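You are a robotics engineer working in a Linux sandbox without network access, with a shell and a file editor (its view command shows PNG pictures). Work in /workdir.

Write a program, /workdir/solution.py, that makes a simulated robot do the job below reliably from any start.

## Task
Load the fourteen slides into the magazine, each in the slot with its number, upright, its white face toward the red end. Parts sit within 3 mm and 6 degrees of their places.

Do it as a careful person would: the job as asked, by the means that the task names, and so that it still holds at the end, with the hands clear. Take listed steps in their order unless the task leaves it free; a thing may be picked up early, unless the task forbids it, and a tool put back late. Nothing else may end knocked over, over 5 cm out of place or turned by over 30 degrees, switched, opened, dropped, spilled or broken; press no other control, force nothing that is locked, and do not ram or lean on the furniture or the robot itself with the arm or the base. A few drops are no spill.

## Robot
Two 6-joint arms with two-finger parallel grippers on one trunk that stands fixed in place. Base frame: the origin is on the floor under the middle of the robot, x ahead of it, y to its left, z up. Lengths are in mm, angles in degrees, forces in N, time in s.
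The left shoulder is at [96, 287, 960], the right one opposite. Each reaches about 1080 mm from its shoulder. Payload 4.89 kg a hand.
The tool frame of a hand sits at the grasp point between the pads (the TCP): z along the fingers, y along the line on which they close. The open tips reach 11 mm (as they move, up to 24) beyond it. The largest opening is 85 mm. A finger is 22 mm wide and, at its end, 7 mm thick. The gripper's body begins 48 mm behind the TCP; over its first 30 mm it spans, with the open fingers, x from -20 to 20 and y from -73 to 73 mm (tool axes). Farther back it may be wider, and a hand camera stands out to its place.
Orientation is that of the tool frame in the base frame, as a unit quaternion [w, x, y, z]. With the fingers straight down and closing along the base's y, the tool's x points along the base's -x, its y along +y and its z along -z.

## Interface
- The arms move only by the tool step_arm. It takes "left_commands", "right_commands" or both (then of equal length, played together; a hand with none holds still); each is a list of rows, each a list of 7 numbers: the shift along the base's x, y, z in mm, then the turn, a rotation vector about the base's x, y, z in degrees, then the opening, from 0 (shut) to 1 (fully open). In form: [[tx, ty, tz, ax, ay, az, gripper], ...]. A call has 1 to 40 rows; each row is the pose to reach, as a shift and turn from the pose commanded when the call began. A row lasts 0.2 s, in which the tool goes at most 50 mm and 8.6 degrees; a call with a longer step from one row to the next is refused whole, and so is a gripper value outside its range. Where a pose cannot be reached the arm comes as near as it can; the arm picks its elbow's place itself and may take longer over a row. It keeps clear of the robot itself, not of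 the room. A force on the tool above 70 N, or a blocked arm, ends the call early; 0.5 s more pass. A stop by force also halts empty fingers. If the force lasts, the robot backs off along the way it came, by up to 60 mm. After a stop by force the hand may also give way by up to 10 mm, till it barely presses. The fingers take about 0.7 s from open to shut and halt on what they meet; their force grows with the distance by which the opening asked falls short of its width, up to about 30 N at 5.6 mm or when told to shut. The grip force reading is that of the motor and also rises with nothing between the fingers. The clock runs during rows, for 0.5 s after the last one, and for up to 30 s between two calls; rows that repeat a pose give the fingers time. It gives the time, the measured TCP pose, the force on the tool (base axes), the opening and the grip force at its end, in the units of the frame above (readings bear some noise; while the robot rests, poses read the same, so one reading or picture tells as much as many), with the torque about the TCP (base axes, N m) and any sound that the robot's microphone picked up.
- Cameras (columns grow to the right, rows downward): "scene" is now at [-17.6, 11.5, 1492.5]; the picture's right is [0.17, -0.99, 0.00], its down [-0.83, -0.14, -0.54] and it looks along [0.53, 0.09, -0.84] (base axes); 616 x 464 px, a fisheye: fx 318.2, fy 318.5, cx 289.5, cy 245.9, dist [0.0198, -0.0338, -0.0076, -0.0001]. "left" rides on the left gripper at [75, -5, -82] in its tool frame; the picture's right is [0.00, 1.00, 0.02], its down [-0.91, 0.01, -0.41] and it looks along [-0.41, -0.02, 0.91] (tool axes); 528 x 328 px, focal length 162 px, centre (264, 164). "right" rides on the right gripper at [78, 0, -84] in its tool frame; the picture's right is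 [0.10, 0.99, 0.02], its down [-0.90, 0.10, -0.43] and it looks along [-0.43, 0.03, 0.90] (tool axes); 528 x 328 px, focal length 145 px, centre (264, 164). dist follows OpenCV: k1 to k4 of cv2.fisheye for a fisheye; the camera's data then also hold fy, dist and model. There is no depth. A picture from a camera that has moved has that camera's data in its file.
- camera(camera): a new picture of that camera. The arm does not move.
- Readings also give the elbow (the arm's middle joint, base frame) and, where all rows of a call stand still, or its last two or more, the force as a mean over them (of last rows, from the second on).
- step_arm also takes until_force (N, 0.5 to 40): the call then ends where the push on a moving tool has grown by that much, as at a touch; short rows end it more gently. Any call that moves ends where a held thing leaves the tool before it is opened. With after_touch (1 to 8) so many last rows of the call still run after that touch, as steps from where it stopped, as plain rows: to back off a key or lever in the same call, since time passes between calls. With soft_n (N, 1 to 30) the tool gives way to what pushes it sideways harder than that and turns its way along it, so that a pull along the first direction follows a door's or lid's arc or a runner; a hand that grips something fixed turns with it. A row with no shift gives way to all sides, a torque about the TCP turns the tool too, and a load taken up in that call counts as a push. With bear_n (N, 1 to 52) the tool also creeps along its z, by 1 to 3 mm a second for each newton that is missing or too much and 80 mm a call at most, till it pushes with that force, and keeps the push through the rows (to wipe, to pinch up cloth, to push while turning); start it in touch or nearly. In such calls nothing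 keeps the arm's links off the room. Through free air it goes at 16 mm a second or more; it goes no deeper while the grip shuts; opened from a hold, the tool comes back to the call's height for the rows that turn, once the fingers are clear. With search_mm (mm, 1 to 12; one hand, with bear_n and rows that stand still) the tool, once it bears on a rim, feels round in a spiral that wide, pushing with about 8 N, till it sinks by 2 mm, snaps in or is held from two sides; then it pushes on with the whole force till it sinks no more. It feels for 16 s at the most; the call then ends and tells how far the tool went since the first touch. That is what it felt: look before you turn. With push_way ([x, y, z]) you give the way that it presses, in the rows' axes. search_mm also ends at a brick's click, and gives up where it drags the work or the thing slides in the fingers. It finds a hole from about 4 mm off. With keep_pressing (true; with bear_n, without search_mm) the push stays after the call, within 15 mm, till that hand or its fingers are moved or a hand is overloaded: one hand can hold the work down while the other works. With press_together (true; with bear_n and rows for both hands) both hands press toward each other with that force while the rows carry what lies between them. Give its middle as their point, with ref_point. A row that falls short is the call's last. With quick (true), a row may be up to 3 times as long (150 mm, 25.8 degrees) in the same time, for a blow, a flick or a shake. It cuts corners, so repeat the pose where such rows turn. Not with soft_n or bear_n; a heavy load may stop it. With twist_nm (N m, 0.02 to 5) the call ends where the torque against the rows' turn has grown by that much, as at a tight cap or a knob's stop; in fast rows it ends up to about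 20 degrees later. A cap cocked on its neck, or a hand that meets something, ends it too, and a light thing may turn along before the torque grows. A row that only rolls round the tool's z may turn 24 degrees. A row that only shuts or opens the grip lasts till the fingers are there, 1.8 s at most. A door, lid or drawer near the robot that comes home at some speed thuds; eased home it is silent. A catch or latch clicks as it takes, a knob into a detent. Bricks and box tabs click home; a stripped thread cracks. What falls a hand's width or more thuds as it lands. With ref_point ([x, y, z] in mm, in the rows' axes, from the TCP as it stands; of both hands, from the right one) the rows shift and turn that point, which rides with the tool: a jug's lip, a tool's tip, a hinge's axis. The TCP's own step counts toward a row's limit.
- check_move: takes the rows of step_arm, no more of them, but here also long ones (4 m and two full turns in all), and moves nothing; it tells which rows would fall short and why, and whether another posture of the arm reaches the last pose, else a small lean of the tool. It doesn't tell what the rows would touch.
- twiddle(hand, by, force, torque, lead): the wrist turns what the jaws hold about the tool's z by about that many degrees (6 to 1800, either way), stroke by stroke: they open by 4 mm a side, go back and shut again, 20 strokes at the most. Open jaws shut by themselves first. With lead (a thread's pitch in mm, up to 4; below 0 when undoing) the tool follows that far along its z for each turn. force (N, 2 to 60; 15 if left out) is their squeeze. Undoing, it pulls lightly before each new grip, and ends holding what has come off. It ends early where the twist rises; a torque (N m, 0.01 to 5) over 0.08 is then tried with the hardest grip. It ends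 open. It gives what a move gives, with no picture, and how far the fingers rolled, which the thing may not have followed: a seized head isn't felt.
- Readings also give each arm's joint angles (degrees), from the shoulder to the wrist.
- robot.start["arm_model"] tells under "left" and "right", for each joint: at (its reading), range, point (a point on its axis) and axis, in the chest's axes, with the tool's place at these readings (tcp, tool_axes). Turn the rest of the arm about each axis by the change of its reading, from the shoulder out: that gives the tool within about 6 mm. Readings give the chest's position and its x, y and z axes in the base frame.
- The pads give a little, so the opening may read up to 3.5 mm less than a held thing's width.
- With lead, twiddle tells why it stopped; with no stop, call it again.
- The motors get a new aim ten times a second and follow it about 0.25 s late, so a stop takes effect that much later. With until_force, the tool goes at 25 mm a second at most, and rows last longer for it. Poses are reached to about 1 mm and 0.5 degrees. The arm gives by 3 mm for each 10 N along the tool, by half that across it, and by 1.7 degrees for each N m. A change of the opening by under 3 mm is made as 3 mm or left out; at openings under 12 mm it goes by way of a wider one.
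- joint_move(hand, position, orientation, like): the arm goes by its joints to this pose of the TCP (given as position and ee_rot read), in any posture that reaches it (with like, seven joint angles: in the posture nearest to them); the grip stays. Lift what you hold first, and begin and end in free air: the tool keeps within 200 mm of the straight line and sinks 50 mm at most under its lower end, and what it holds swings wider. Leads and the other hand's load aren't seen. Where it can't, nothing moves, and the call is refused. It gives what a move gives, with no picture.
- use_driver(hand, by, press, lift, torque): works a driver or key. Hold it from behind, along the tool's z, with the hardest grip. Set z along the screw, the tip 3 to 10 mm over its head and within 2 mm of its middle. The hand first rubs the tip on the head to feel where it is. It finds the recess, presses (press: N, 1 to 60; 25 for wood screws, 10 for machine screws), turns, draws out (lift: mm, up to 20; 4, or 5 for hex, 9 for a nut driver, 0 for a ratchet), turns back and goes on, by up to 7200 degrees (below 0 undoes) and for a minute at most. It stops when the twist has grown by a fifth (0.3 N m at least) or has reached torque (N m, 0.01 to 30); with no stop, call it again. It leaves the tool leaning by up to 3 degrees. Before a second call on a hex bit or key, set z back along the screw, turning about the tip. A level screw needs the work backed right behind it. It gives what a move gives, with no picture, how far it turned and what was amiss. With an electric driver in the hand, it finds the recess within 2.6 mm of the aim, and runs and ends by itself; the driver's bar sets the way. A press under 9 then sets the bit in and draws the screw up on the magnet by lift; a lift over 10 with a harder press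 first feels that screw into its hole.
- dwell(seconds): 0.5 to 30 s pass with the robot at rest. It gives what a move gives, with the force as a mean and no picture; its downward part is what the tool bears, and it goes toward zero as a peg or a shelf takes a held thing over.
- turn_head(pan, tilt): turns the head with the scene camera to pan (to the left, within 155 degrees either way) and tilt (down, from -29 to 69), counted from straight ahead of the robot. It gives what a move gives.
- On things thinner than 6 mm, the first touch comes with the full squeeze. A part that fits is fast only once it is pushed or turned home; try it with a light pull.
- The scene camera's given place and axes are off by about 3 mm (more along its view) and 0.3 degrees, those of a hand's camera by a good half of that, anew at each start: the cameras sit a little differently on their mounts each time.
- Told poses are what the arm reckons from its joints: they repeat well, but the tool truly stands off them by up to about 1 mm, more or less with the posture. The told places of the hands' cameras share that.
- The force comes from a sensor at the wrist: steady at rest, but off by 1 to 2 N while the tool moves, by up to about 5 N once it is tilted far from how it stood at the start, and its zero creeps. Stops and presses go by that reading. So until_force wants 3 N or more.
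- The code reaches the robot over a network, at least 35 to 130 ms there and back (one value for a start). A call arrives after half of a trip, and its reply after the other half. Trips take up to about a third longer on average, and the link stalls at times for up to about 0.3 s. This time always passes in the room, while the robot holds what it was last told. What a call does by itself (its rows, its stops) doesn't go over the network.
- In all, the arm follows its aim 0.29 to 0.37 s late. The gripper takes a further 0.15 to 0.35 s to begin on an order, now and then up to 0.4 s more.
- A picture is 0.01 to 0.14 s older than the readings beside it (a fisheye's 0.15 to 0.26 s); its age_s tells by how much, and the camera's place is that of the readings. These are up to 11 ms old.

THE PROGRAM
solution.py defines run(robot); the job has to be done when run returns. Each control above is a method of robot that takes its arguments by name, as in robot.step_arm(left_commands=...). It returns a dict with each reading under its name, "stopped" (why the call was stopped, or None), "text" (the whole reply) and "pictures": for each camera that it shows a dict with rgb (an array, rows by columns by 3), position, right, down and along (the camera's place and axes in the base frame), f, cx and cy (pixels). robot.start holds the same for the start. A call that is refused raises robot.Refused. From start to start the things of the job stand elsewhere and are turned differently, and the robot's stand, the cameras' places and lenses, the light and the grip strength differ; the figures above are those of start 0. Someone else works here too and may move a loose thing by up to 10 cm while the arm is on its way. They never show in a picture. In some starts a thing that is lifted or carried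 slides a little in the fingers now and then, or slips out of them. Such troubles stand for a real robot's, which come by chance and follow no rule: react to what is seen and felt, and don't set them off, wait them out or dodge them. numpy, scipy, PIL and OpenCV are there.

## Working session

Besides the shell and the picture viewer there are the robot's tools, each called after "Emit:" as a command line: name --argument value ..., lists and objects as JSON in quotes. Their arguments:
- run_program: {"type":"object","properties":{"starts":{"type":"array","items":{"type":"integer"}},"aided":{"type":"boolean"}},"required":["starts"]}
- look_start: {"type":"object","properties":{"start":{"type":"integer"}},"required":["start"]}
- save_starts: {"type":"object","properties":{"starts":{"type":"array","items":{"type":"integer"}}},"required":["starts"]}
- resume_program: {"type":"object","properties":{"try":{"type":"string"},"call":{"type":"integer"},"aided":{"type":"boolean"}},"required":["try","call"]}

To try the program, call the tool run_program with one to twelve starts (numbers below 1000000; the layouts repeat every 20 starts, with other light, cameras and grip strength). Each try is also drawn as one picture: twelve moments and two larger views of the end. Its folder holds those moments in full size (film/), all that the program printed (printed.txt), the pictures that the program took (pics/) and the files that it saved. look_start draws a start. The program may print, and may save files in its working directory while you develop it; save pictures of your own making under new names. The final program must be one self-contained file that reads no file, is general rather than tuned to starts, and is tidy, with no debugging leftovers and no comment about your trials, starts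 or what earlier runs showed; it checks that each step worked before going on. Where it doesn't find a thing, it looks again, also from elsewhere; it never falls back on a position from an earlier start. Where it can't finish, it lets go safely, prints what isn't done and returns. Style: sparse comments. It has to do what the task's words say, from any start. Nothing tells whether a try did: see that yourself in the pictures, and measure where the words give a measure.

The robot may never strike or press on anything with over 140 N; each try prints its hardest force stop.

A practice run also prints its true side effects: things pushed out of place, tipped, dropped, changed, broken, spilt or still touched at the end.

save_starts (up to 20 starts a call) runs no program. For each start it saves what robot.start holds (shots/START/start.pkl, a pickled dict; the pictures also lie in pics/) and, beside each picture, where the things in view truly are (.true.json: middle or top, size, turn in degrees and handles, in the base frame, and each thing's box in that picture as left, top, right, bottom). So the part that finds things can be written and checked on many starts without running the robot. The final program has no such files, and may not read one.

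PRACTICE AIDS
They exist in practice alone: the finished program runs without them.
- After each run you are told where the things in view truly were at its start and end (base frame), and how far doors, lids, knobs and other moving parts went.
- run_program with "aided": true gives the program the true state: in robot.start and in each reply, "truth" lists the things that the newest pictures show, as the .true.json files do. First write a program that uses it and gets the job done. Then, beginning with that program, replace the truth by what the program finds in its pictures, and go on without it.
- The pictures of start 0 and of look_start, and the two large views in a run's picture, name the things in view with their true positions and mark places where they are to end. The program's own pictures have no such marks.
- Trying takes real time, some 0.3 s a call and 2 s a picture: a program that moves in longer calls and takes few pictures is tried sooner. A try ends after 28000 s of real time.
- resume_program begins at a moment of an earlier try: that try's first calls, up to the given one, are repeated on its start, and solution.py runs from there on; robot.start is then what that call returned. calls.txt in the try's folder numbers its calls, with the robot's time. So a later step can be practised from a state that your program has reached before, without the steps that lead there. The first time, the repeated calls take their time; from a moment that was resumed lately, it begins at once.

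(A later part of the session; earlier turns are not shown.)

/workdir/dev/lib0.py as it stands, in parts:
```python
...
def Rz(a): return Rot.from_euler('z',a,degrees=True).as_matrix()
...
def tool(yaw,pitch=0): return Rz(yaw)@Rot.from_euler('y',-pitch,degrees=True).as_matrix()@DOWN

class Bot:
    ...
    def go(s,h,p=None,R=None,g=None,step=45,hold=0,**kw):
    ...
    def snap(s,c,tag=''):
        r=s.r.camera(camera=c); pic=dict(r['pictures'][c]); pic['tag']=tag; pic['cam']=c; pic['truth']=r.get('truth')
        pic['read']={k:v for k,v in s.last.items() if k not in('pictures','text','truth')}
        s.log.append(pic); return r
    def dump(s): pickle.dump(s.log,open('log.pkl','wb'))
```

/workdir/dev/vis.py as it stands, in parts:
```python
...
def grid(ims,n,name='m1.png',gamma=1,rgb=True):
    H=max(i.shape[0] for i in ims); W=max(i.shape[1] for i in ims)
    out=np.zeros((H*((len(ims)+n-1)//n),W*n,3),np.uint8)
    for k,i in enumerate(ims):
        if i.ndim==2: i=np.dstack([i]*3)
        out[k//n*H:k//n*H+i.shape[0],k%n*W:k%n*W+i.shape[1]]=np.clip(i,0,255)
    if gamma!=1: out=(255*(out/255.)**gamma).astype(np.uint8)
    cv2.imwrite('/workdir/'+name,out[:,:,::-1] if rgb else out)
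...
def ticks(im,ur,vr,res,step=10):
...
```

View /workdir/m1.png

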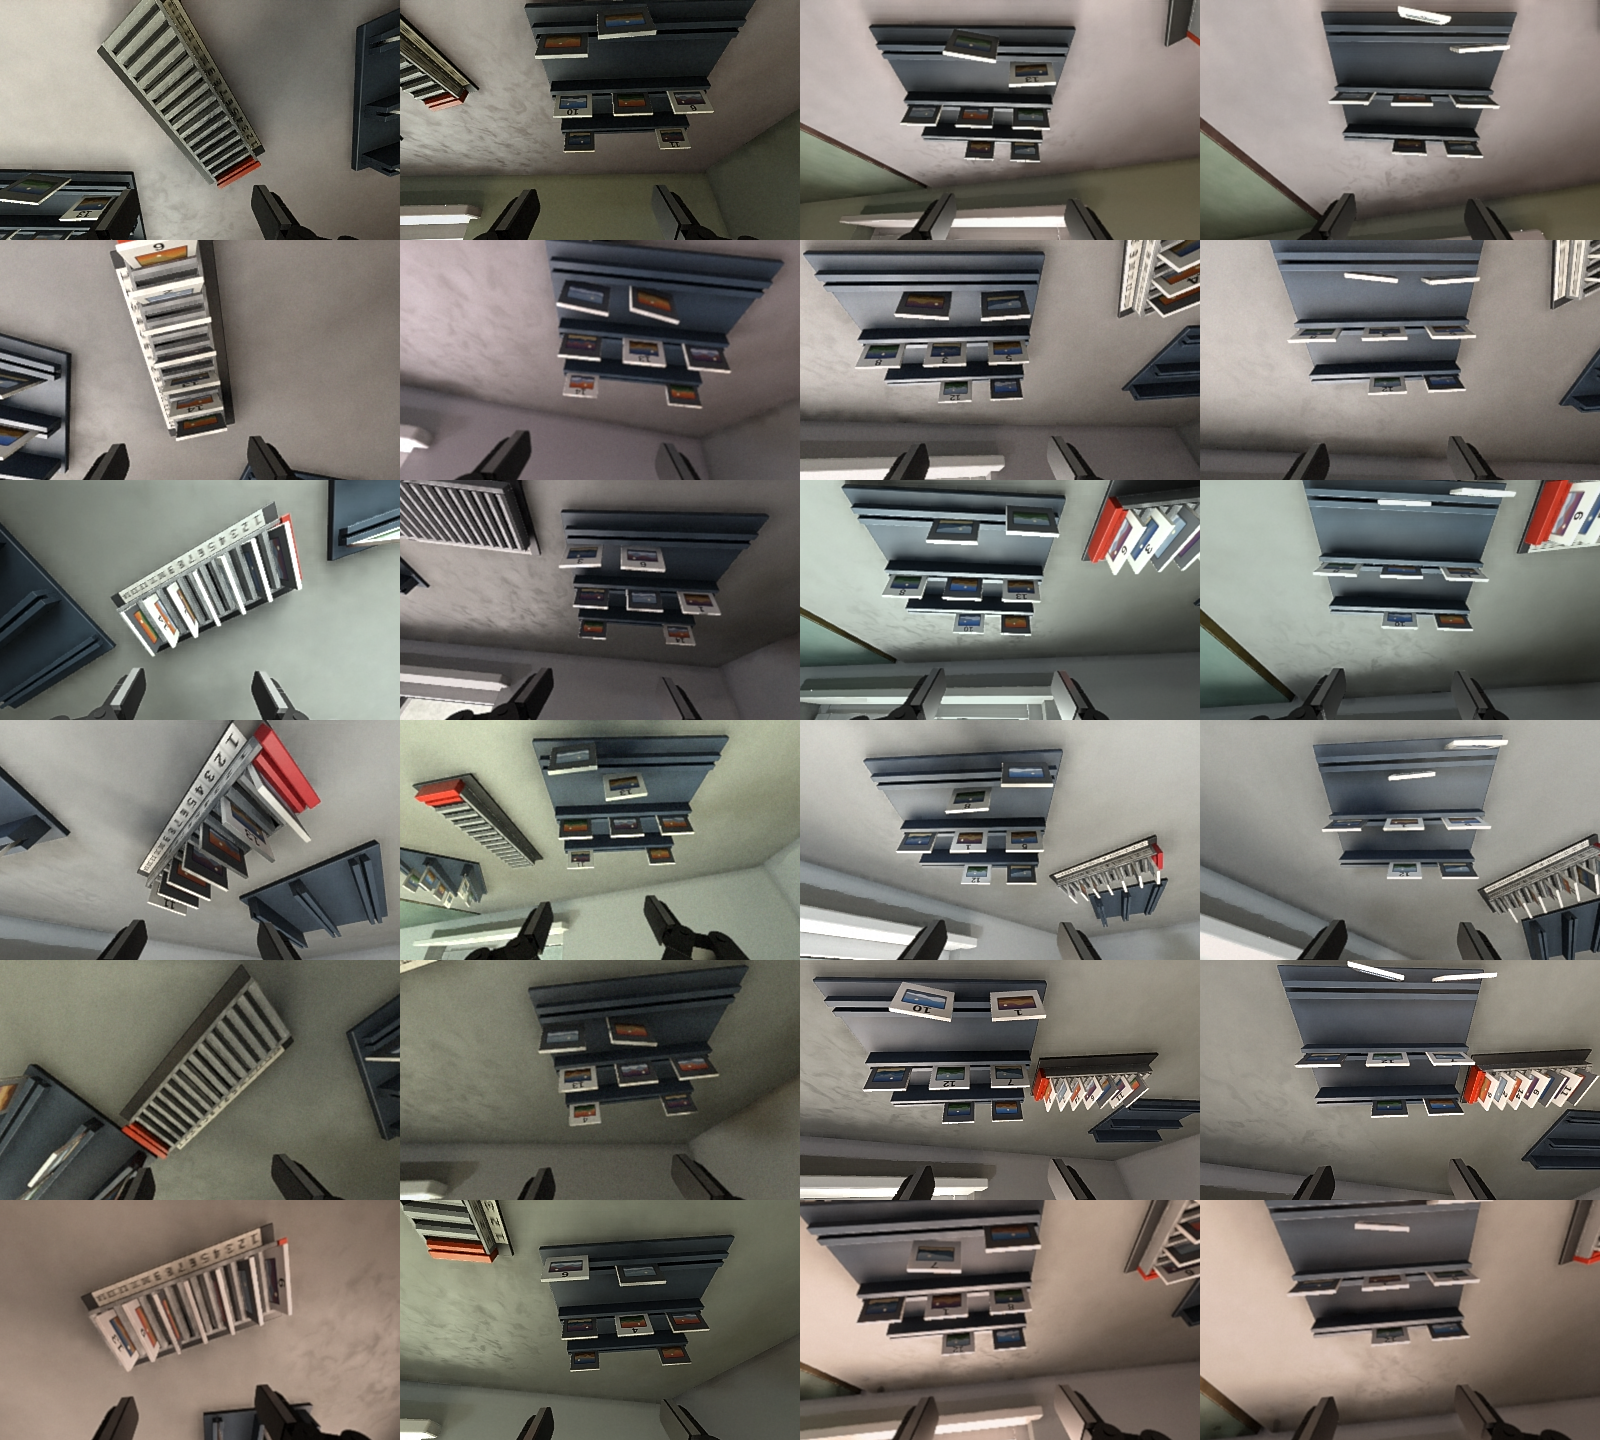

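```bash
cd /workdir && cat > dev/geo1.py <<'EOF'
import sys; sys.path.insert(0,'/workdir/dev')
from vis import *
from lib0 import *
from scipy.optimize import least_squares
class V:
    def __init__(s,p):
        s.p=p; s.rgb=p['rgb'].astype(np.float32); s.c0=np.array(p['position'],float)
        M=np.array([p['right'],p['down'],p['along']]).T; u,_,vt=np.linalg.svd(M); s.R0=u@vt; s.f=p['f']; s.k=np.array([p['cx'],p['cy']])-0.5
        s.set(np.zeros(8))
    def set(s,e):
        s.c=s.c0+s.R0@e[:3]; s.R=s.R0@Rot.from_rotvec(e[3:6],degrees=True).as_matrix(); s.ff=s.f*(1+e[6]/100); s.k1=e[7]/100
    def pr(s,X):
        d=(X-s.c)@s.R; q=d[...,:2]/np.maximum(d[...,2:],1); return s.k+s.ff*q*(1+s.k1*(q**2).sum(-1,keepdims=True))
def hidden(c,X,boxes):
    h=np.zeros(len(X),bool)
    for lo,hi in boxes:
        d=c-X; d=np.where(abs(d)<1e-9,1e-9,d)
        t1=(np.array(lo)-X)/d; t2=(np.array(hi)-X)/d
        a=np.minimum(t1,t2).max(1); b=np.maximum(t1,t2).min(1)
        h|=(b>np.maximum(a,0)+1e-3)&(a<1)
    return h
def measure(v,A,B,reach):
    a,b=v.pr(A),v.pr(B); t=b-a; L=np.linalg.norm(t,axis=1); n=np.stack([-t[:,1],t[:,0]],1)/np.maximum(L,1e-6)[:,None]
    o=np.arange(-reach-1,reach+1.01,.25); w=np.linspace(.05,.95,10)
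    q=(a[:,None,None]+t[:,None,None]*w[None,:,None,None]+n[:,None,None]*o[None,None,:,None]).astype(np.float32)
    pr=cv2.remap(v.rgb,q[...,0].reshape(len(A),-1),q[...,1].reshape(len(A),-1),cv2.INTER_CUBIC).reshape(len(A),10,len(o),3).mean(1)
    g=np.linalg.norm(pr[:,6:]-pr[:,:-6],axis=2); oo=o[3:-3]
    pk=(g[:,1:-1]>=g[:,2:])&(g[:,1:-1]>g[:,:-2])
    sc=g[:,1:-1]*pk*np.exp(-.5*(oo[1:-1]/reach)**2); i=sc.argmax(1)+1; r=np.arange(len(A))
    d=oo[i]+.25*.5*(g[r,i-1]-g[r,i+1])/np.minimum(g[r,i-1]-2*g[r,i]+g[r,i+1],-1e-6)
    ok=(sc.max(1)>12)&(q[...,0].min((1,2))>1)&(q[...,1].min((1,2))>1)&(q[...,0].max((1,2))<526)&(q[...,1].max((1,2))<185)&(L>2)
    return v.pr((A+B)/2)+n*d[:,None],n,ok
D0=dict(ph=5,l0=-84,l1=84,ly=-43.5,r0=-96,r1=-90,ry=29,rh=32.5,wy=29,wh=28,sz0=10,sz1=24,sx=84,px=97,py=44)
def model(D):
    E=[]
    def e(n,a,b,k):
        a,b=np.array(a,float),np.array(b,float)
        for i in range(k): E.append((n,a+(b-a)*i/k,a+(b-a)*(i+1)/k))
    for s in (-1,1):
        e('px%d'%s,[s*D['px'],-41,D['ph']],[s*D['px'],41,D['ph']],8)
        e('ry%d'%s,[D['r0']+1,s*D['ry'],D['rh']],[D['r1']-1,s*D['ry'],D['rh']],1)
        e('rv%d'%s,[D['r0'],s*D['ry'],8],[D['r0'],s*D['ry'],30],2)
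        e('sx%d'%s,[s*D['sx'],-D['wy'],12],[s*D['sx'],-D['wy'],22],1)
        e('py-1',[s*86,-D['py'],D['ph']],[s*95,-D['py'],D['ph']],1)
        e('bx',[s*D['px'],-41,0],[s*D['px'],41,0],8)
        e('by',[-94,s*D['py'],0],[94,s*D['py'],0],16)
    e('py1',[-94,D['py'],D['ph']],[94,D['py'],D['ph']],16)
    e('ly',[-82,D['ly'],D['ph']],[82,D['ly'],D['ph']],16)
    for k in('l0','l1'): e(k,[D[k],-42,D['ph']],[D[k],-31,D['ph']],2)
    e('r0',[D['r0'],-27,D['rh']],[D['r0'],27,D['rh']],6)
    e('r0b',[D['r0'],-27,D['ph']],[D['r0'],27,D['ph']],6)
    e('r1',[D['r1'],-27,D['rh']],[D['r1'],27,D['rh']],6)
    e('w',[-85,D['wy'],D['wh']],[85,D['wy'],D['wh']],16)
    for k in('sz0','sz1'): e(k,[-82,-D['wy'],D[k]],[82,-D['wy'],D[k]],16)
    return np.array([x[0] for x in E]),np.array([x[1] for x in E]),np.array([x[2] for x in E])
def vis(N,A,B,c):
    bx=[([-96.8,-43.8,0],[96.8,43.8,4]),([-90,-28,0],[88,28,27]),([-90,-26,0],[86,26,30]),([-95,-28,0],[-91,28,31])]
    ok=~hidden(c,A,bx)&~hidden(c,B,bx)
    M=(A+B)/2; d=c-M; d/=np.linalg.norm(d,axis=1)[:,None]
    for i,n in enumerate(N):
        if n[0]=='s': ok[i]&=d[i,1]<-.4
        if n=='bx': ok[i]&=d[i,0]*np.sign(M[i,0])>.45
        if n=='by': ok[i]&=d[i,1]*np.sign(M[i,1])>.45
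        if n[:2]=='px': t=d[i,0]*np.sign(M[i,0]); ok[i]&=(t<0.03)|(t>.55)
        if n[:2] in('py','w','ry'): t=d[i,1]*np.sign(M[i,1]); ok[i]&=(t<0.0)
        if n[:2]=='rv' or n=='r0b': ok[i]&=d[i,0]<-.2
        if n[:2]=='rv': ok[i]&=d[i,1]*np.sign(M[i,1])<0
        if n=='r0': ok[i]&=(d[i,0]>0)|(d[i,0]<-.2)
    return ok
def fit(sets,free,ce=8):
    D=dict(D0); X=np.r_[[D[k] for k in free],np.concatenate([np.r_[s['m'],np.zeros(8)] for s in sets])]; nf=len(free)
    for reach in (5,3,2,1.5):
        N,A,B=model({**D,**dict(zip(free,X))}); obs=[]
        for j,s in enumerate(sets):
            x=X[nf+12*j:nf+12*j+12]; R=Rz(x[3])
            for v in s['v']:
                v.set(x[4:]); q,n,ok=measure(v,A@R.T+x[:3],B@R.T+x[:3],reach); ok&=vis(N,A,B,(v.c-x[:3])@R); obs.append((j,v,q[ok],n[ok],ok))
        def res(X):
            N,A,B=model({**D,**dict(zip(free,X))}); M=(A+B)/2; out=[]
            for j,v,q,n,ok in obs:
                x=X[nf+12*j:nf+12*j+12]; v.set(x[4:]); out.append(((v.pr(M[ok]@Rz(x[3]).T+x[:3])-q)*n).sum(1))
            for j in range(len(sets)): out.append(X[nf+12*j+4:nf+12*j+12]*np.array([.1,.1,.1,.5,.5,.5,.1 if ce>6 else 100,.1 if ce>7 else 100]))
            out.append((X[:nf]-[D0[k] for k in free])*(.1 if reach<5 else 5))
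            return np.concatenate(out)
        X=least_squares(res,X,loss='soft_l1',f_scale=.3,max_nfev=15).x
    r=res(X); print('mad',np.median(abs(r)),len(r)); print({k:round(x,2) for k,x in zip(free,X.tolist())})
    for j,s in enumerate(sets): x=X[nf+12*j:nf+12*j+12]; print(s['n'],np.round(x[:4]-s['m'],2),np.round(x[4:],2))
    return X,obs
if __name__=='__main__':
    np.set_printoptions(suppress=True,linewidth=150)
    sets=[]
    for f,tag,cam in [('003_start2','mag','right')]+[(f'006_start{s}','cal','left') for s in (1,4,5,6,7,9)]:
        L=[p for p in pickle.load(open(f'runs/{f}/log.pkl','rb')) if p['tag']==tag and p['cam']==cam]
        m=[t for p in L for t in p['truth'] if t['name']=='slide magazine'][0]
        sets.append(dict(n=f,v=[V(p) for p in L],m=np.array([*m['centre'][:2],m['foot_top_z'][0],m['yaw']])))
    free=[k for k in D0 if k not in('px',)]
    fit(sets,list(D0),8)
    X,obs=fit(sets,list(D0),6)
    pickle.dump(X[len(D0):].reshape(-1,12),open('dev/cal0.pkl','wb'))
EOF
time python3 dev/geo1.py
```

```text
mad 0.1322897346119616 2339
{'ph': 7.46, 'l0': -84.45, 'l1': 84.18, 'ly': -43.06, 'r0': -95.02, 'r1': -88.35, 'ry': 28.82, 'rh': 31.55, 'wy': 29.34, 'wh': 26.96, 'sz0': 6.96, 'sz1': 27.04, 'sx': 84.09, 'px': 96.38, 'py': 43.58}
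003_start2 [-0.04  0.08  0.92 -0.49] [-1.27  1.01 -1.43  0.07  0.05  0.06  0.15  0.05]
006_start1 [ 0.   -0.66 -3.44  2.32] [ 0.94 -2.62  0.13 -0.07  1.22 -2.2   2.45  1.46]
006_start4 [ 0.32 -0.22 -3.01  2.6 ] [-2.44 -1.71 -7.55  0.15  0.85 -2.05  3.35  2.63]
006_start5 [ 1.03  0.81 -1.81 -0.1 ] [-0.25 -3.77 -0.5  -0.46 -0.22  0.1   0.99 -0.06]
006_start6 [0.03 0.25 2.86 0.68] [-1.69 -0.73  0.52 -0.31  0.03 -0.24 -0.12 -0.54]
006_start7 [ 0.4  -0.02 -0.05  0.19] [-1.63 -2.65 -2.51 -0.36  0.2  -0.12 -0.57 -0.44]
006_start9 [-0.03  0.04  0.63 -0.61] [-1.07 -2.73  1.3  -0.32 -0.27  0.38  1.06  0.12]
mad 0.13326460247188687 2328
{'ph': 7.42, 'l0': -84.4, 'l1': 84.27, 'ly': -43.05, 'r0': -94.91, 'r1': -88.26, 'ry': 28.79, 'rh': 31.55, 'wy': 29.31, 'wh': 27.02, 'sz0': 6.87, 'sz1': 26.97, 'sx': 84.08, 'px': 96.42, 'py': 43.6}
003_start2 [-0.1   0.07  1.01 -0.49] [-1.25  1.02 -1.27  0.07  0.04  0.05  0.    0.  ]
006_start1 [-0.12 -0.62 -1.48  0.2 ] [ 1.94 -2.91  3.14 -0.48  0.25 -0.29  0.    0.  ]
006_start4 [ 0.53 -0.14 -2.24  2.81] [-2.12 -2.   -1.46 -0.03  0.84 -2.29  0.    0.  ]
006_start5 [ 1.06  0.83 -1.16 -0.09] [-0.3  -3.26  0.48 -0.38 -0.21  0.09  0.   -0.  ]
006_start6 [0.03 0.25 3.03 0.53] [-2.    0.19  0.04 -0.01  0.08 -0.08  0.   -0.  ]
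006_start7 [ 0.33 -0.01 -0.38  0.06] [-1.46 -2.63 -3.42 -0.29  0.1  -0.02 -0.   -0.  ]
006_start9 [-0.02  0.06  1.79 -0.21] [-0.99 -1.87  2.05 -0.19 -0.18 -0.    0.   -0.  ]
real	0m20.651s
user	0m28.265s
sys	0m0.272s
```

```bash
cd /workdir && cat > dev/t1.py <<'EOF'
from geo1 import *
import geo1
np.set_printoptions(suppress=True,linewidth=150)
D0.update(ph=8,l0=-84.3,l1=84.3,ly=-43,r0=-95,r1=-88.3,ry=28.8,rh=31.7,wy=29,wh=27.5,sz0=12,sz1=26,sx=84.2,px=96.5,py=43.6)
L=[p for p in pickle.load(open(f'runs/003_start2/log.pkl','rb')) if p['tag']=='mag']
S=dict(n='2',v=[V(p) for p in L],m=np.array([609,61,733,2.5]))
X,obs=fit([S],list(D0),6); x=X[-12:]
def orth(v,o,u,w,ur,vr,res):
    v.set(x[4:])
    U,W=np.meshgrid(np.arange(ur[0],ur[1],res),np.arange(vr[0],vr[1],res))
    q=v.pr(o+U[...,None]*u+W[...,None]*w).astype(np.float32)
    return ticks(cv2.remap(v.p['rgb'],q[...,0],q[...,1],cv2.INTER_CUBIC),ur,vr,res,5)
R=Rz(x[3]); o=x[:3]; v=S['v']; k=1/9
ims=[orth(v[7],o+[0,0,30],R[:,0],R[:,1],(-105,-45),(-50,-5),k),orth(v[11],o+[0,0,30],R[:,0],R[:,1],(45,105),(-50,-5),k),orth(v[9],o+[0,0,30],R[:,0],R[:,1],(-30,30),(5,50),k),
 orth(v[8],o+[0,0,8],R[:,0],R[:,1],(-105,-45),(-50,-5),k),orth(v[12],o+[0,0,8],R[:,0],R[:,1],(45,105),(-50,-5),k),orth(v[6],o+R@[-95,0,0],R[:,1],R[:,2],(-10,50),(-10,35),k),
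 orth(v[14],o+R@[0,-29,0],R[:,0],R[:,2],(-105,-45),(0,45),k),orth(v[13],o+R@[0,-29,0],R[:,0],R[:,2],(45,105),(0,45),k),orth(v[22],o+R@[0,29,0],R[:,0],R[:,2],(-30,30),(0,45),k)]
grid(ims,3,gamma=.7)
EOF
python3 dev/t1.py
```

```text
mad 0.11214740959676044 952
{'ph': 7.0, 'l0': -84.4, 'l1': 84.22, 'ly': -43.01, 'r0': -95.0, 'r1': -88.18, 'ry': 28.81, 'rh': 31.1, 'wy': 29.06, 'wh': 27.53, 'sz0': 13.2, 'sz1': 26.4, 'sx': 84.2, 'px': 96.52, 'py': 43.57}
2 [-0.13  0.06  1.39  0.01] [-1.23  0.97 -1.21  0.06  0.04  0.05  0.    0.  ]
```

View /workdir/m1.png

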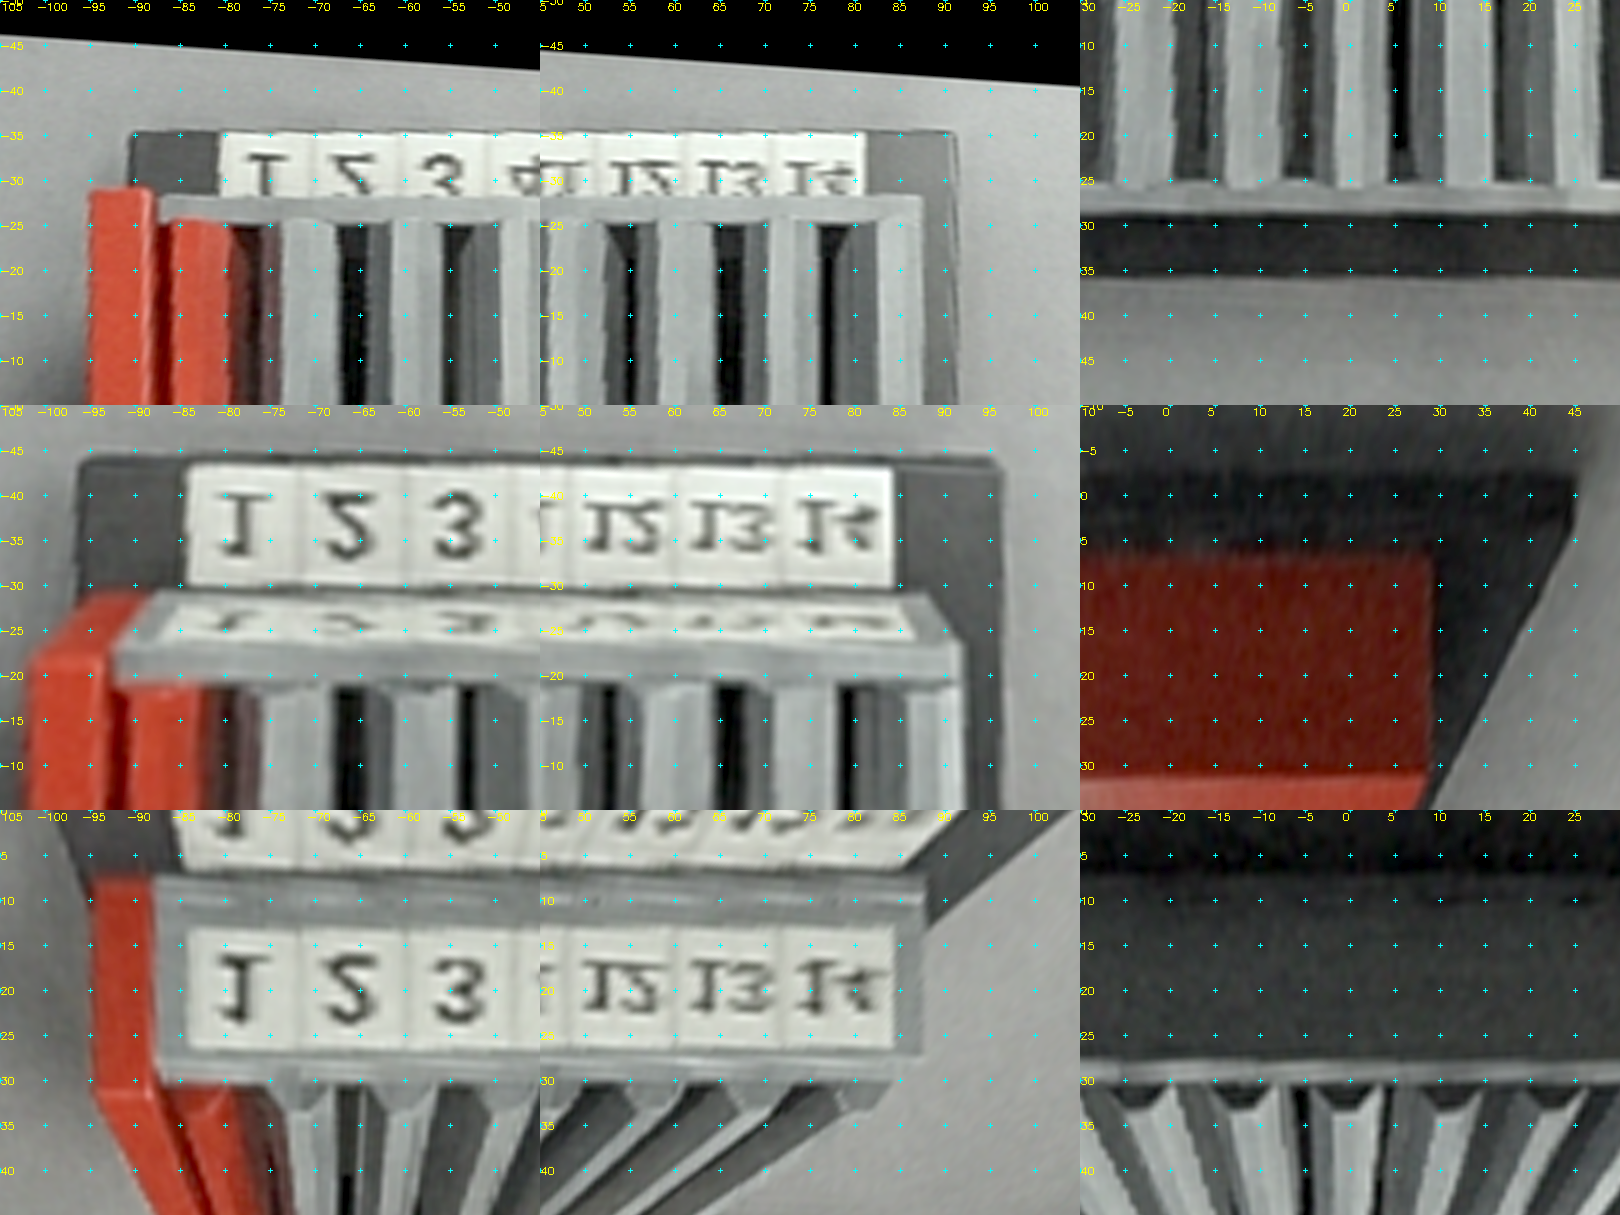

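```bash
cd /workdir && cat > dev/t2.py <<'EOF'
from geo1 import *
import json
def fish(p,X):
    d=X-p['position']; x,y,w=d@p['right'],d@p['down'],d@p['along']; r=np.hypot(x,y); t=np.arctan2(r,w); k=p['dist']
    td=t*(1+k[0]*t**2+k[1]*t**4+k[2]*t**6+k[3]*t**8)/r
    return np.stack([p['cx']+p['f']*x*td,p['cy']+p['fy']*y*td],-1)
ims=[]
for s in (0,21,2,43,4,5,6,27,28,9,48,40):
    d=pickle.load(open(f'shots/{s}/start.pkl','rb')); p=d['pictures']['scene']
    m=[t for t in json.load(open(f'shots/{s}/pics/000_scene.true.json'))['things'] if t['name']=='slide magazine'][0]
    Y,X=np.meshgrid(np.arange(900,-700,-4.),np.arange(1300,200,-4.))
    q=fish(p,np.dstack([X,Y,X*0+m['foot_top_z'][0]])).astype(np.float32)
    im=cv2.remap(p['rgb'],q[...,0],q[...,1],cv2.INTER_CUBIC)
    for x in range(400,1300,200):
        for y in range(-600,900,200): cv2.drawMarker(im,((900-y)//4,(1300-x)//4),(255,255,0) if y==0 else (0,255,255),0,5,1)
    ims.append(im)
grid(ims,4,gamma=.8)
EOF
python3 dev/t2.py
```

```text
(no output)
```

View /workdir/m1.png

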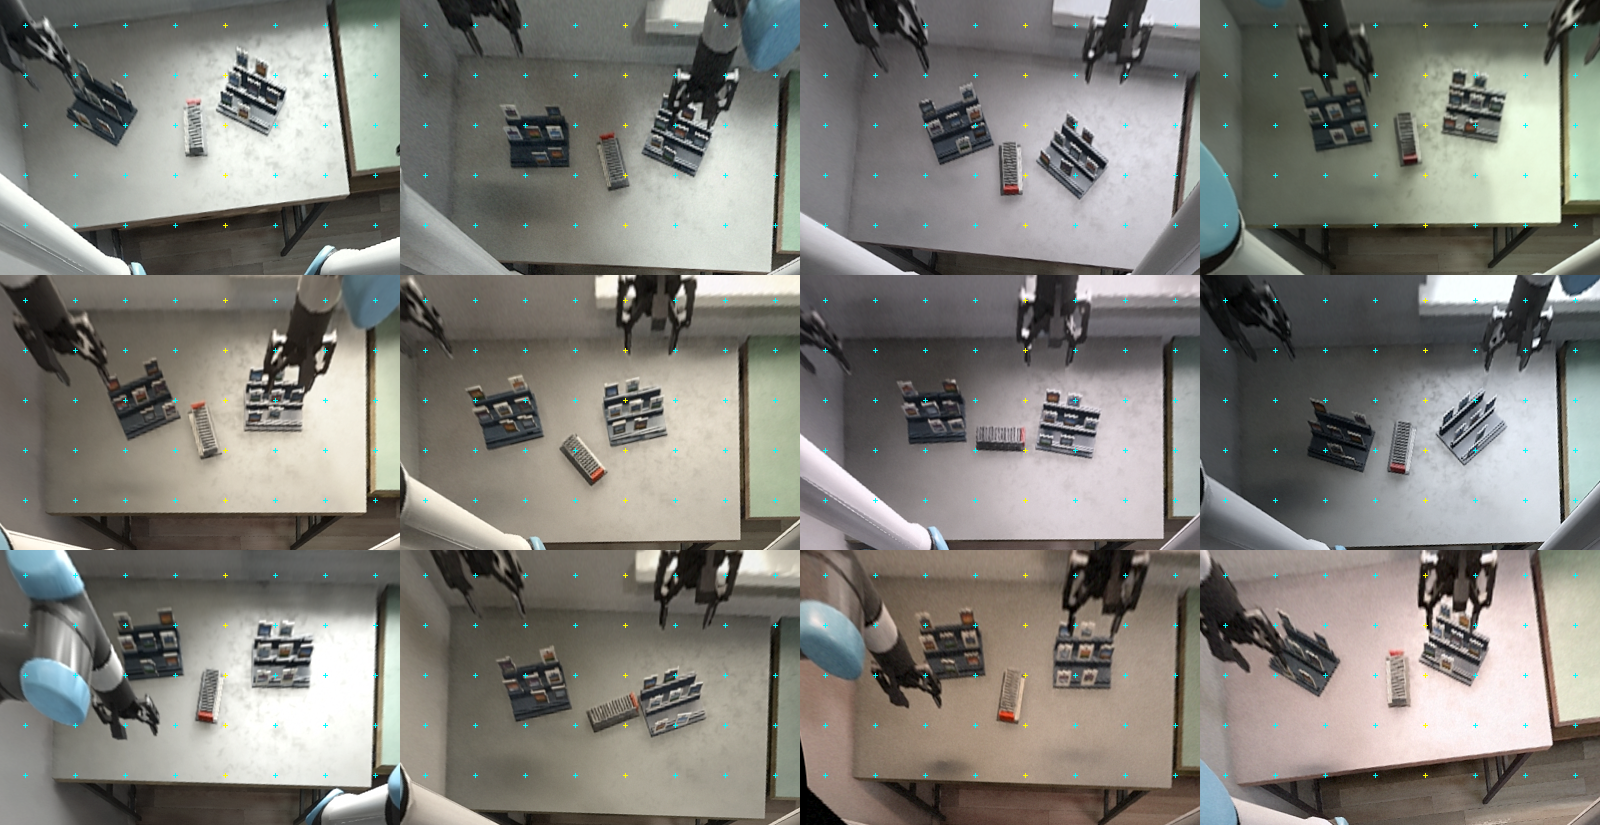

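```bash
cd /workdir && cat > dev/ex5.py <<'EOF'
def run(robot):
    b=Bot(robot)
    out=open('notes.txt','w')
    def P(*a): print(*a,file=out,flush=True)
    for h,sg in (('left',1),('right',-1)): b.go(h,[420,sg*420,1000],tool(0))
    r=b.snap('scene','scene')
    T=r['truth']
    mag=[t for t in T if t['name']=='slide magazine'][0]
    S=[t for t in T if t['name']=='mounted slide']
    c=np.array(mag['centre']); c[2]=mag['foot_top_z'][0]; my=mag['yaw']
    k=0
    def chk(r,tag):
        extra={k:v for k,v in r.items() if not k.startswith(('left','right','chest','head')) and k not in('text','truth','pictures','clock') and v}
        if extra: P('   !',tag,r['clock'],extra)
        return r
    for h,sg in (('left',1),('right',-1)):
        hd=-20 if h=='left' else 30
        for yw,pt,dz in ((-135,0,120),(-45,0,120),(45,0,120),(135,0,120),(60,30,110),(-60,30,110)):
            R=tool(hd+yw,pt); p=c-R@[55,0,0]*(pt==0)+R[:,2]*30*(pt>0); p[2]=c[2]+dz
            b.go(h,p+[0,0,20],R); b.go(h,p,R,hold=1); b.snap(h,'cal')
        b.go(h,[420,sg*420,1000],tool(0))
    for h in ('left','right'):
        sg=1 if h=='left' else -1; o='right' if sg>0 else 'left'
        mine=[t for t in S if (t['centre'][1]-c[1]-20)*sg>0]
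        M=c+[-170,0,190]
        hd=np.degrees(np.arctan2(M[1]+sg*420,M[0]-60))-sg*14
        Rv=tool(hd,60)@Rz(180)
        cam=M+Rz(hd)@[-80,0,30]
        pv=cam-Rv@[76,0,-83]
        chk(b.go(o,pv-Rz(hd)@[100,0,0]+[0,-sg*120,60],tool(hd-sg*80)),'v1')
        Rv=Rv@Rz(-sg*20)
        pv=cam-Rv@[76,0,-83]
        chk(b.go(o,pv+[0,-sg*150,60],Rv),'v2')
        for t in sorted(mine,key=lambda t:t['centre'][2]):
            s=np.array(t['centre'])
            if np.hypot(s[0]-60,s[1]-420*sg)>895: continue
            y=(t['yaw']+180)%180-90; white=t['yaw']<0
            top=s[2]+25
            chk(b.go(h,[s[0],s[1],c[2]+170],tool(y),g=62/85),'to')
            chk(b.go(h,[s[0],s[1],top+45],hold=1),'hover')
            chk(b.go(h,[s[0],s[1],top+21.5-10],step=15),'down')
            r=chk(b.go(h,g=0.5,hold=1),'grip'); w0=r[h+'_width']; gf=r[h+'_grip_force']
            chk(b.go(h,[s[0],s[1],top+40],step=10),'lift')
            r=chk(b.go(h,[s[0],s[1],c[2]+170],hold=1),'lift2')
            if white: b.snap(h,'held')
            if white: chk(b.go(h,M+[100,sg*100,18],tool(hd-sg*90)),'turn')
            R=tool(hd-sg*180*white)
            chk(b.go(h,M+Rz(hd)@[60,0,18],R),'show0')
            chk(b.go(h,M+[0,0,18],R),'show1')
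            r=chk(b.go(o,pv,Rv,hold=1),'show2'); b.snap(o,'show'); P('show',np.round(r[o+'_position']-pv,1),r[o+'_joint angles'],r[h+'_joint angles'])
            chk(b.go(o,pv+[0,-sg*150,60],Rv),'v2')
            p=c+Rz(my)@[(k-6.5)*12,0,0]; y=(my+90)%180-90
            if white: chk(b.go(h,M+[100,sg*100,18],tool(hd-sg*90)),'turn')
            chk(b.go(h,p+[0,0,170],tool(y)),'carry')
            r=chk(b.go(h,p+[0,0,42+61.5],hold=1),'lower'); r2=b.snap(h,'pre')
            P(k,'w',w0,r[h+'_width'],gf,[(np.round(b.R[h].T@(u['centre']-b.p[h]),1).tolist(),u['tilt']) for u in r2['truth'] if np.linalg.norm(u['centre']-b.p[h])<50])
            if k in(0,7):
                q=b.p[h].copy()
                for d in ([0,0,0],[0,0,0],[0,.3,0],[0,.6,0],[0,.9,0],[0,.6,0],[0,0,0],[.3,0,0],[.6,0,0],[0,0,0],[0,0,-3],[0,0,-6],[0,0,0]):
                    r=b.go(h,q+d); P('  fine',d,np.round(r[h+'_position']-q-d,1),r['chest position'],r[h+'_ft_force'])
            r=b.go(h,p+[0,0,61+21.5+1],until_force=5,step=5)
            for dy in (1,-1,2,-2):
                if not r['stopped']: break
                P('  blocked',np.round(r[h+'_position']-p,1))
                q=p+Rz(my)@[0,dy,0]
                b.go(h,q+[0,0,93],tool(y),hold=1); r=b.go(h,q+[0,0,61+21.5+1],until_force=5,step=5)
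            chk(b.go(h,g=60/85,hold=1),'open')
            b.go(h,p+[0,0,170])
            k+=1
        b.go(o,[420,-sg*420,1000],tool(hd-sg*80)); b.go(o,None,tool(0))
        b.go(h,[420,sg*420,1000],tool(0),g=1)
    b.dump()
    h='left'; y=(my+90)%180-90; d=Rz(y)[:,0]
    b.go(h,c-d*125+[0,0,150],tool(y),g=0); b.go(h,c-d*125+[0,0,24+15])
    r=b.go(h,c-d*85+[0,0,24+15],until_force=15,step=5); P('push',r['stopped'],(r[h+'_position']-c)@d,r[h+'_ft_force'])
    b.go(h,c-d*125+[0,0,24+15]); b.go(h,c-d*125+[0,0,150])
EOF
cat dev/lib0.py dev/ex5.py > solution.py
```

```text
(no output)
```

Emit:
run_program --starts '[21,22,24,27]' --aided true

```text
start 21: the program ran to its end; ended at 487 s after 332 calls; force stops 0; side effects: none; picture: runs/007_start21/film.png
truly, at the start (base frame, mm): slide magazine middle [639.0, 47.0, 754.0], turned -166.0 degrees; mounted slide middle [650.0, 258.0, 772.0], turned 91.0 degrees; mounted slide middle [685.0, -275.0, 784.0], turned 67.0 degrees; mounted slide middle [716.0, -204.0, 784.0], turned 67.0 degrees; mounted slide middle [712.0, 415.0, 784.0], turned -89.0 degrees; mounted slide middle [777.0, 416.0, 796.0], turned -89.0 degrees; mounted slide middle [714.0, 337.0, 784.0], turned 91.0 degrees; mounted slide middle [696.0, -118.0, 771.0], turned -110.0 degrees; mounted slide middle [807.0, -159.0, 796.0], turned 66.0 degrees; mounted slide middle [748.0, -133.0, 784.0], turned 66.0 degrees; mounted slide middle [776.0, -230.0, 796.0], turned 66.0 degrees; mounted slide middle [634.0, 317.0, 771.0], turned 93.0 degrees; mounted slide middle [780.0, 260.0, 796.0], turned 90.0 degrees; mounted slide middle [715.0, 259.0, 784.0], turned -90.0 degrees; mounted slide middle [647.0, -165.0, 771.0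], turned 58.0 degrees; sorting stand middle [716.0, -204.0, 759.0], turned -114.0 degrees
truly, at the end (base frame, mm): slide magazine middle [639.0, 47.0, 754.0], turned -166.0 degrees; mounted slide middle [703.0, 63.0, 774.0], turned 104.0 degrees; mounted slide middle [610.0, 39.0, 774.0], turned 104.0 degrees; mounted slide middle [598.0, 36.0, 774.0], turned 104.0 degrees; mounted slide middle [692.0, 59.0, 774.0], turned -76.0 degrees; mounted slide middle [657.0, 52.0, 774.0], turned -76.0 degrees; mounted slide middle [680.0, 57.0, 774.0], turned 104.0 degrees; mounted slide middle [633.0, 46.0, 774.0], turned -76.0 degrees; mounted slide middle [576.0, 31.0, 774.0], turned 104.0 degrees; mounted slide middle [587.0, -41.0, 739.0], turned 114.0 degrees; mounted slide middle [564.0, 27.0, 774.0], turned 104.0 degrees; mounted slide middle [715.0, 66.0, 774.0], turned 104.0 degrees; mounted slide middle [645.0, 48.0, 774.0], turned 104.0 degrees; mounted slide middle [668.0, 54.0, 774.0], turned -76.0 degrees; mounted slide middle [622.0, 43.0, 774.0], turned 104.0 degrees; sorting stand middle [716.0, -204.0, 759.0], turned -114.0 degrees

start 22: the program ran to its end; ended at 518 s after 344 calls; force stops 1, the hardest at 87 N; side effects: none; picture: runs/007_start22/film.png
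truly, at the start (base frame, mm): slide magazine middle [609.0, 61.0, 749.0], turned 3.0 degrees; mounted slide middle [777.0, 191.0, 780.0], turned -70.0 degrees; mounted slide middle [634.0, -181.0, 780.0], turned 49.0 degrees; mounted slide middle [583.0, -241.0, 780.0], turned -131.0 degrees; mounted slide middle [722.0, 337.0, 780.0], turned -70.0 degrees; mounted slide middle [592.0, -151.0, 767.0], turned 58.0 degrees; mounted slide middle [625.0, -72.0, 767.0], turned 43.0 degrees; mounted slide middle [734.0, -165.0, 792.0], turned -131.0 degrees; mounted slide middle [783.0, 360.0, 792.0], turned 110.0 degrees; mounted slide middle [677.0, 236.0, 767.0], turned -71.0 degrees; mounted slide middle [683.0, -224.0, 792.0], turned -131.0 degrees; mounted slide middle [728.0, 176.0, 767.0], turned 108.0 degrees; mounted slide middle [838.0, 214.0, 792.0], turned -70.0 degrees; mounted slide middle [750.0, 264.0, 780.0], turned 110.0 degrees; mounted slide middle [685.0, -122.0, 780.0], turned -131.0 degrees; sorting stand middle [750.0, 264.0, 755.0], turned -70.0 degrees
truly, at the end (base frame, mm): slide magazine middle [607.0, -71.0, 749.0], turned 50.0 degrees; mounted slide middle [573.0, -113.0, 769.0], turned -40.0 degrees; mounted slide middle [654.0, -216.0, 780.0], turned 51.0 degrees; mounted slide middle [605.0, -277.0, 780.0], turned -130.0 degrees; mounted slide middle [580.0, -103.0, 769.0], turned -40.0 degrees; mounted slide middle [627.0, -198.0, 747.0], turned 50.0 degrees; mounted slide middle [634.0, -101.0, 763.0], turned 50.0 degrees; mounted slide middle [753.0, -197.0, 792.0], turned -130.0 degrees; mounted slide middle [594.0, -85.0, 769.0], turned 140.0 degrees; mounted slide middle [557.0, -131.0, 769.0], turned -40.0 degrees;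 mounted slide middle [705.0, -258.0, 792.0], turned -130.0 degrees; mounted slide middle [565.0, -122.0, 769.0], turned 140.0 degrees; mounted slide middle [411.0, 163.0, 758.0], turned -29.0 degrees; mounted slide middle [587.0, -93.0, 769.0], turned 141.0 degrees; mounted slide middle [703.0, -156.0, 780.0], turned -129.0 degrees; sorting stand middle [750.0, 264.0, 755.0], turned -70.0 degrees

start 24: the program ran to its end; ended at 499 s after 338 calls; force stops 0; side effects: none; picture: runs/007_start24/film.png
truly, at the start (base frame, mm): slide magazine middle [662.0, 75.0, 749.0], turned -165.0 degrees; mounted slide middle [788.0, 406.0, 792.0], turned 113.0 degrees; mounted slide middle [699.0, 283.0, 768.0], turned 113.0 degrees; mounted slide middle [729.0, 380.0, 780.0], turned 113.0 degrees; mounted slide middle [723.0, 203.0, 767.0], turned -67.0 degrees; mounted slide middle [790.0, 237.0, 780.0], turned 113.0 degrees; mounted slide middle [759.0, 309.0, 780.0], turned -66.0 degrees; mounted slide middle [849.0, 262.0, 792.0], turned 113.0 degrees; mounted slide middle [706.0, -193.0, 767.0], turned -96.0 degrees; mounted slide middle [820.0, -197.0, 792.0], turned -91.0 degrees; mounted slide middle [755.0, -196.0, 780.0], turned -91.0 degrees; mounted slide middle [691.0, -118.0, 768.0], turned 90.0 degrees; mounted slide middle [754.0, -274.0, 780.0], turned 89.0 degrees; mounted slide middle [821.0, -119.0, 792.0], turned 89.0 degrees; mounted slide middle [756.0, -118.0, 780.0], turned -91.0 degrees; sorting stand middle [759.0, 309.0, 755.0], turned -67.0 degrees
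truly, at the end (base frame, mm): slide magazine middle [662.0, 75.0, 749.0], turned -165.0 degrees; mounted slide middle [679.0, 80.0, 769.0], turned 105.0 degrees; mounted slide middle [726.0, 92.0, 769.0], turned 105.0 degrees; mounted slide middle [714.0, 89.0, 769.0], turned 105.0 degrees; mounted slide middle [737.0, 95.0, 769.0], turned -75.0 degrees; mounted slide middle [703.0, 86.0, 769.0], turned 105.0 degrees; mounted slide middle [691.0, 83.0, 769.0], turned -75.0 degrees; mounted slide middle [667.0, 76.0, 769.0], turned 105.0 degrees; mounted slide middle [656.0, 73.0, 769.0], turned -75.0 degrees; mounted slide middle [598.0, 58.0, 769.0], turned -75.0 degrees; mounted slide middle [633.0, 67.0, 769.0], turned -75.0 degrees; mounted slide middle [645.0, 70.0, 769.0], turned 105.0 degrees; mounted slide middle [622.0, 63.0, 769.0], turned 105.0 degrees; mounted slide middle [587.0, 54.0, 769.0], turned 105.0 degrees; mounted slide middle [610.0, 61.0, 769.0], turned -75.0 degrees; sorting stand middle [755.0, -196.0, 755.0], turned -91.0 degrees

start 27: the program ran to its end; ended at 477 s after 338 calls; force stops 0; side effects: none; picture: runs/007_start27/film.png
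truly, at the start (base frame, mm): slide magazine middle [605.0, 92.0, 747.0], turned -9.0 degrees; mounted slide middle [713.0, 390.0, 790.0], turned 73.0 degrees; mounted slide middle [532.0, 291.0, 765.0], turned 78.0 degrees; mounted slide middle [650.0, 408.0, 778.0], turned 73.0 degrees; mounted slide middle [628.0, 334.0, 778.0], turned 73.0 degrees; mounted slide middle [668.0, 240.0, 790.0], turned -107.0 degrees; mounted slide middle [606.0, 259.0, 778.0], turned 73.0 degrees; mounted slide middle [577.0, 340.0, 765.0], turned -101.0 degrees; mounted slide middle [677.0, -84.0, 790.0], turned 132.0 degrees; mounted slide middle [729.0, -142.0, 790.0], turned -48.0 degrees; mounted slide middle [681.0, -185.0, 778.0], turned -48.0 degrees; mounted slide middle [629.0, -127.0, 778.0], turned -48.0 degrees; mounted slide middle [733.0, -243.0, 778.0], turned 132.0 degrees; mounted slide middle [576.0, -181.0, 765.0], turned 130.0 degrees; mounted slide middle [637.0, -213.0, 765.0], turned -45.0 degrees; sorting stand middle [681.0, -185.0, 753.0], turned -48.0 degrees
truly, at the end (base frame, mm): slide magazine middle [605.0, 92.0, 747.0], turned -9.0 degrees; mounted slide middle [588.0, 95.0, 767.0], turned 81.0 degrees; mounted slide middle [527.0, 105.0, 767.0], turned 81.0 degrees; mounted slide middle [552.0, 100.0, 767.0], turned 81.0 degrees; mounted slide middle [564.0, 99.0, 767.0], turned 81.0 degrees; mounted slide middle [599.0, 92.0, 767.0], turned -99.0 degrees; mounted slide middle [576.0, 96.0, 767.0], turned 81.0 degrees; mounted slide middle [540.0, 103.0, 767.0], turned -99.0 degrees; mounted slide middle [670.0, 82.0, 767.0], turned 81.0 degrees; mounted slide middle [681.0, 79.0, 767.0], turned -99.0 degrees; mounted slide middle [635.0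, 88.0, 767.0], turned -99.0 degrees; mounted slide middle [647.0, 85.0, 767.0], turned -99.0 degrees; mounted slide middle [658.0, 83.0, 767.0], turned 81.0 degrees; mounted slide middle [611.0, 90.0, 767.0], turned 81.0 degrees; mounted slide middle [623.0, 90.0, 767.0], turned -99.0 degrees; sorting stand middle [628.0, 334.0, 753.0], turned -107.0 degrees
```

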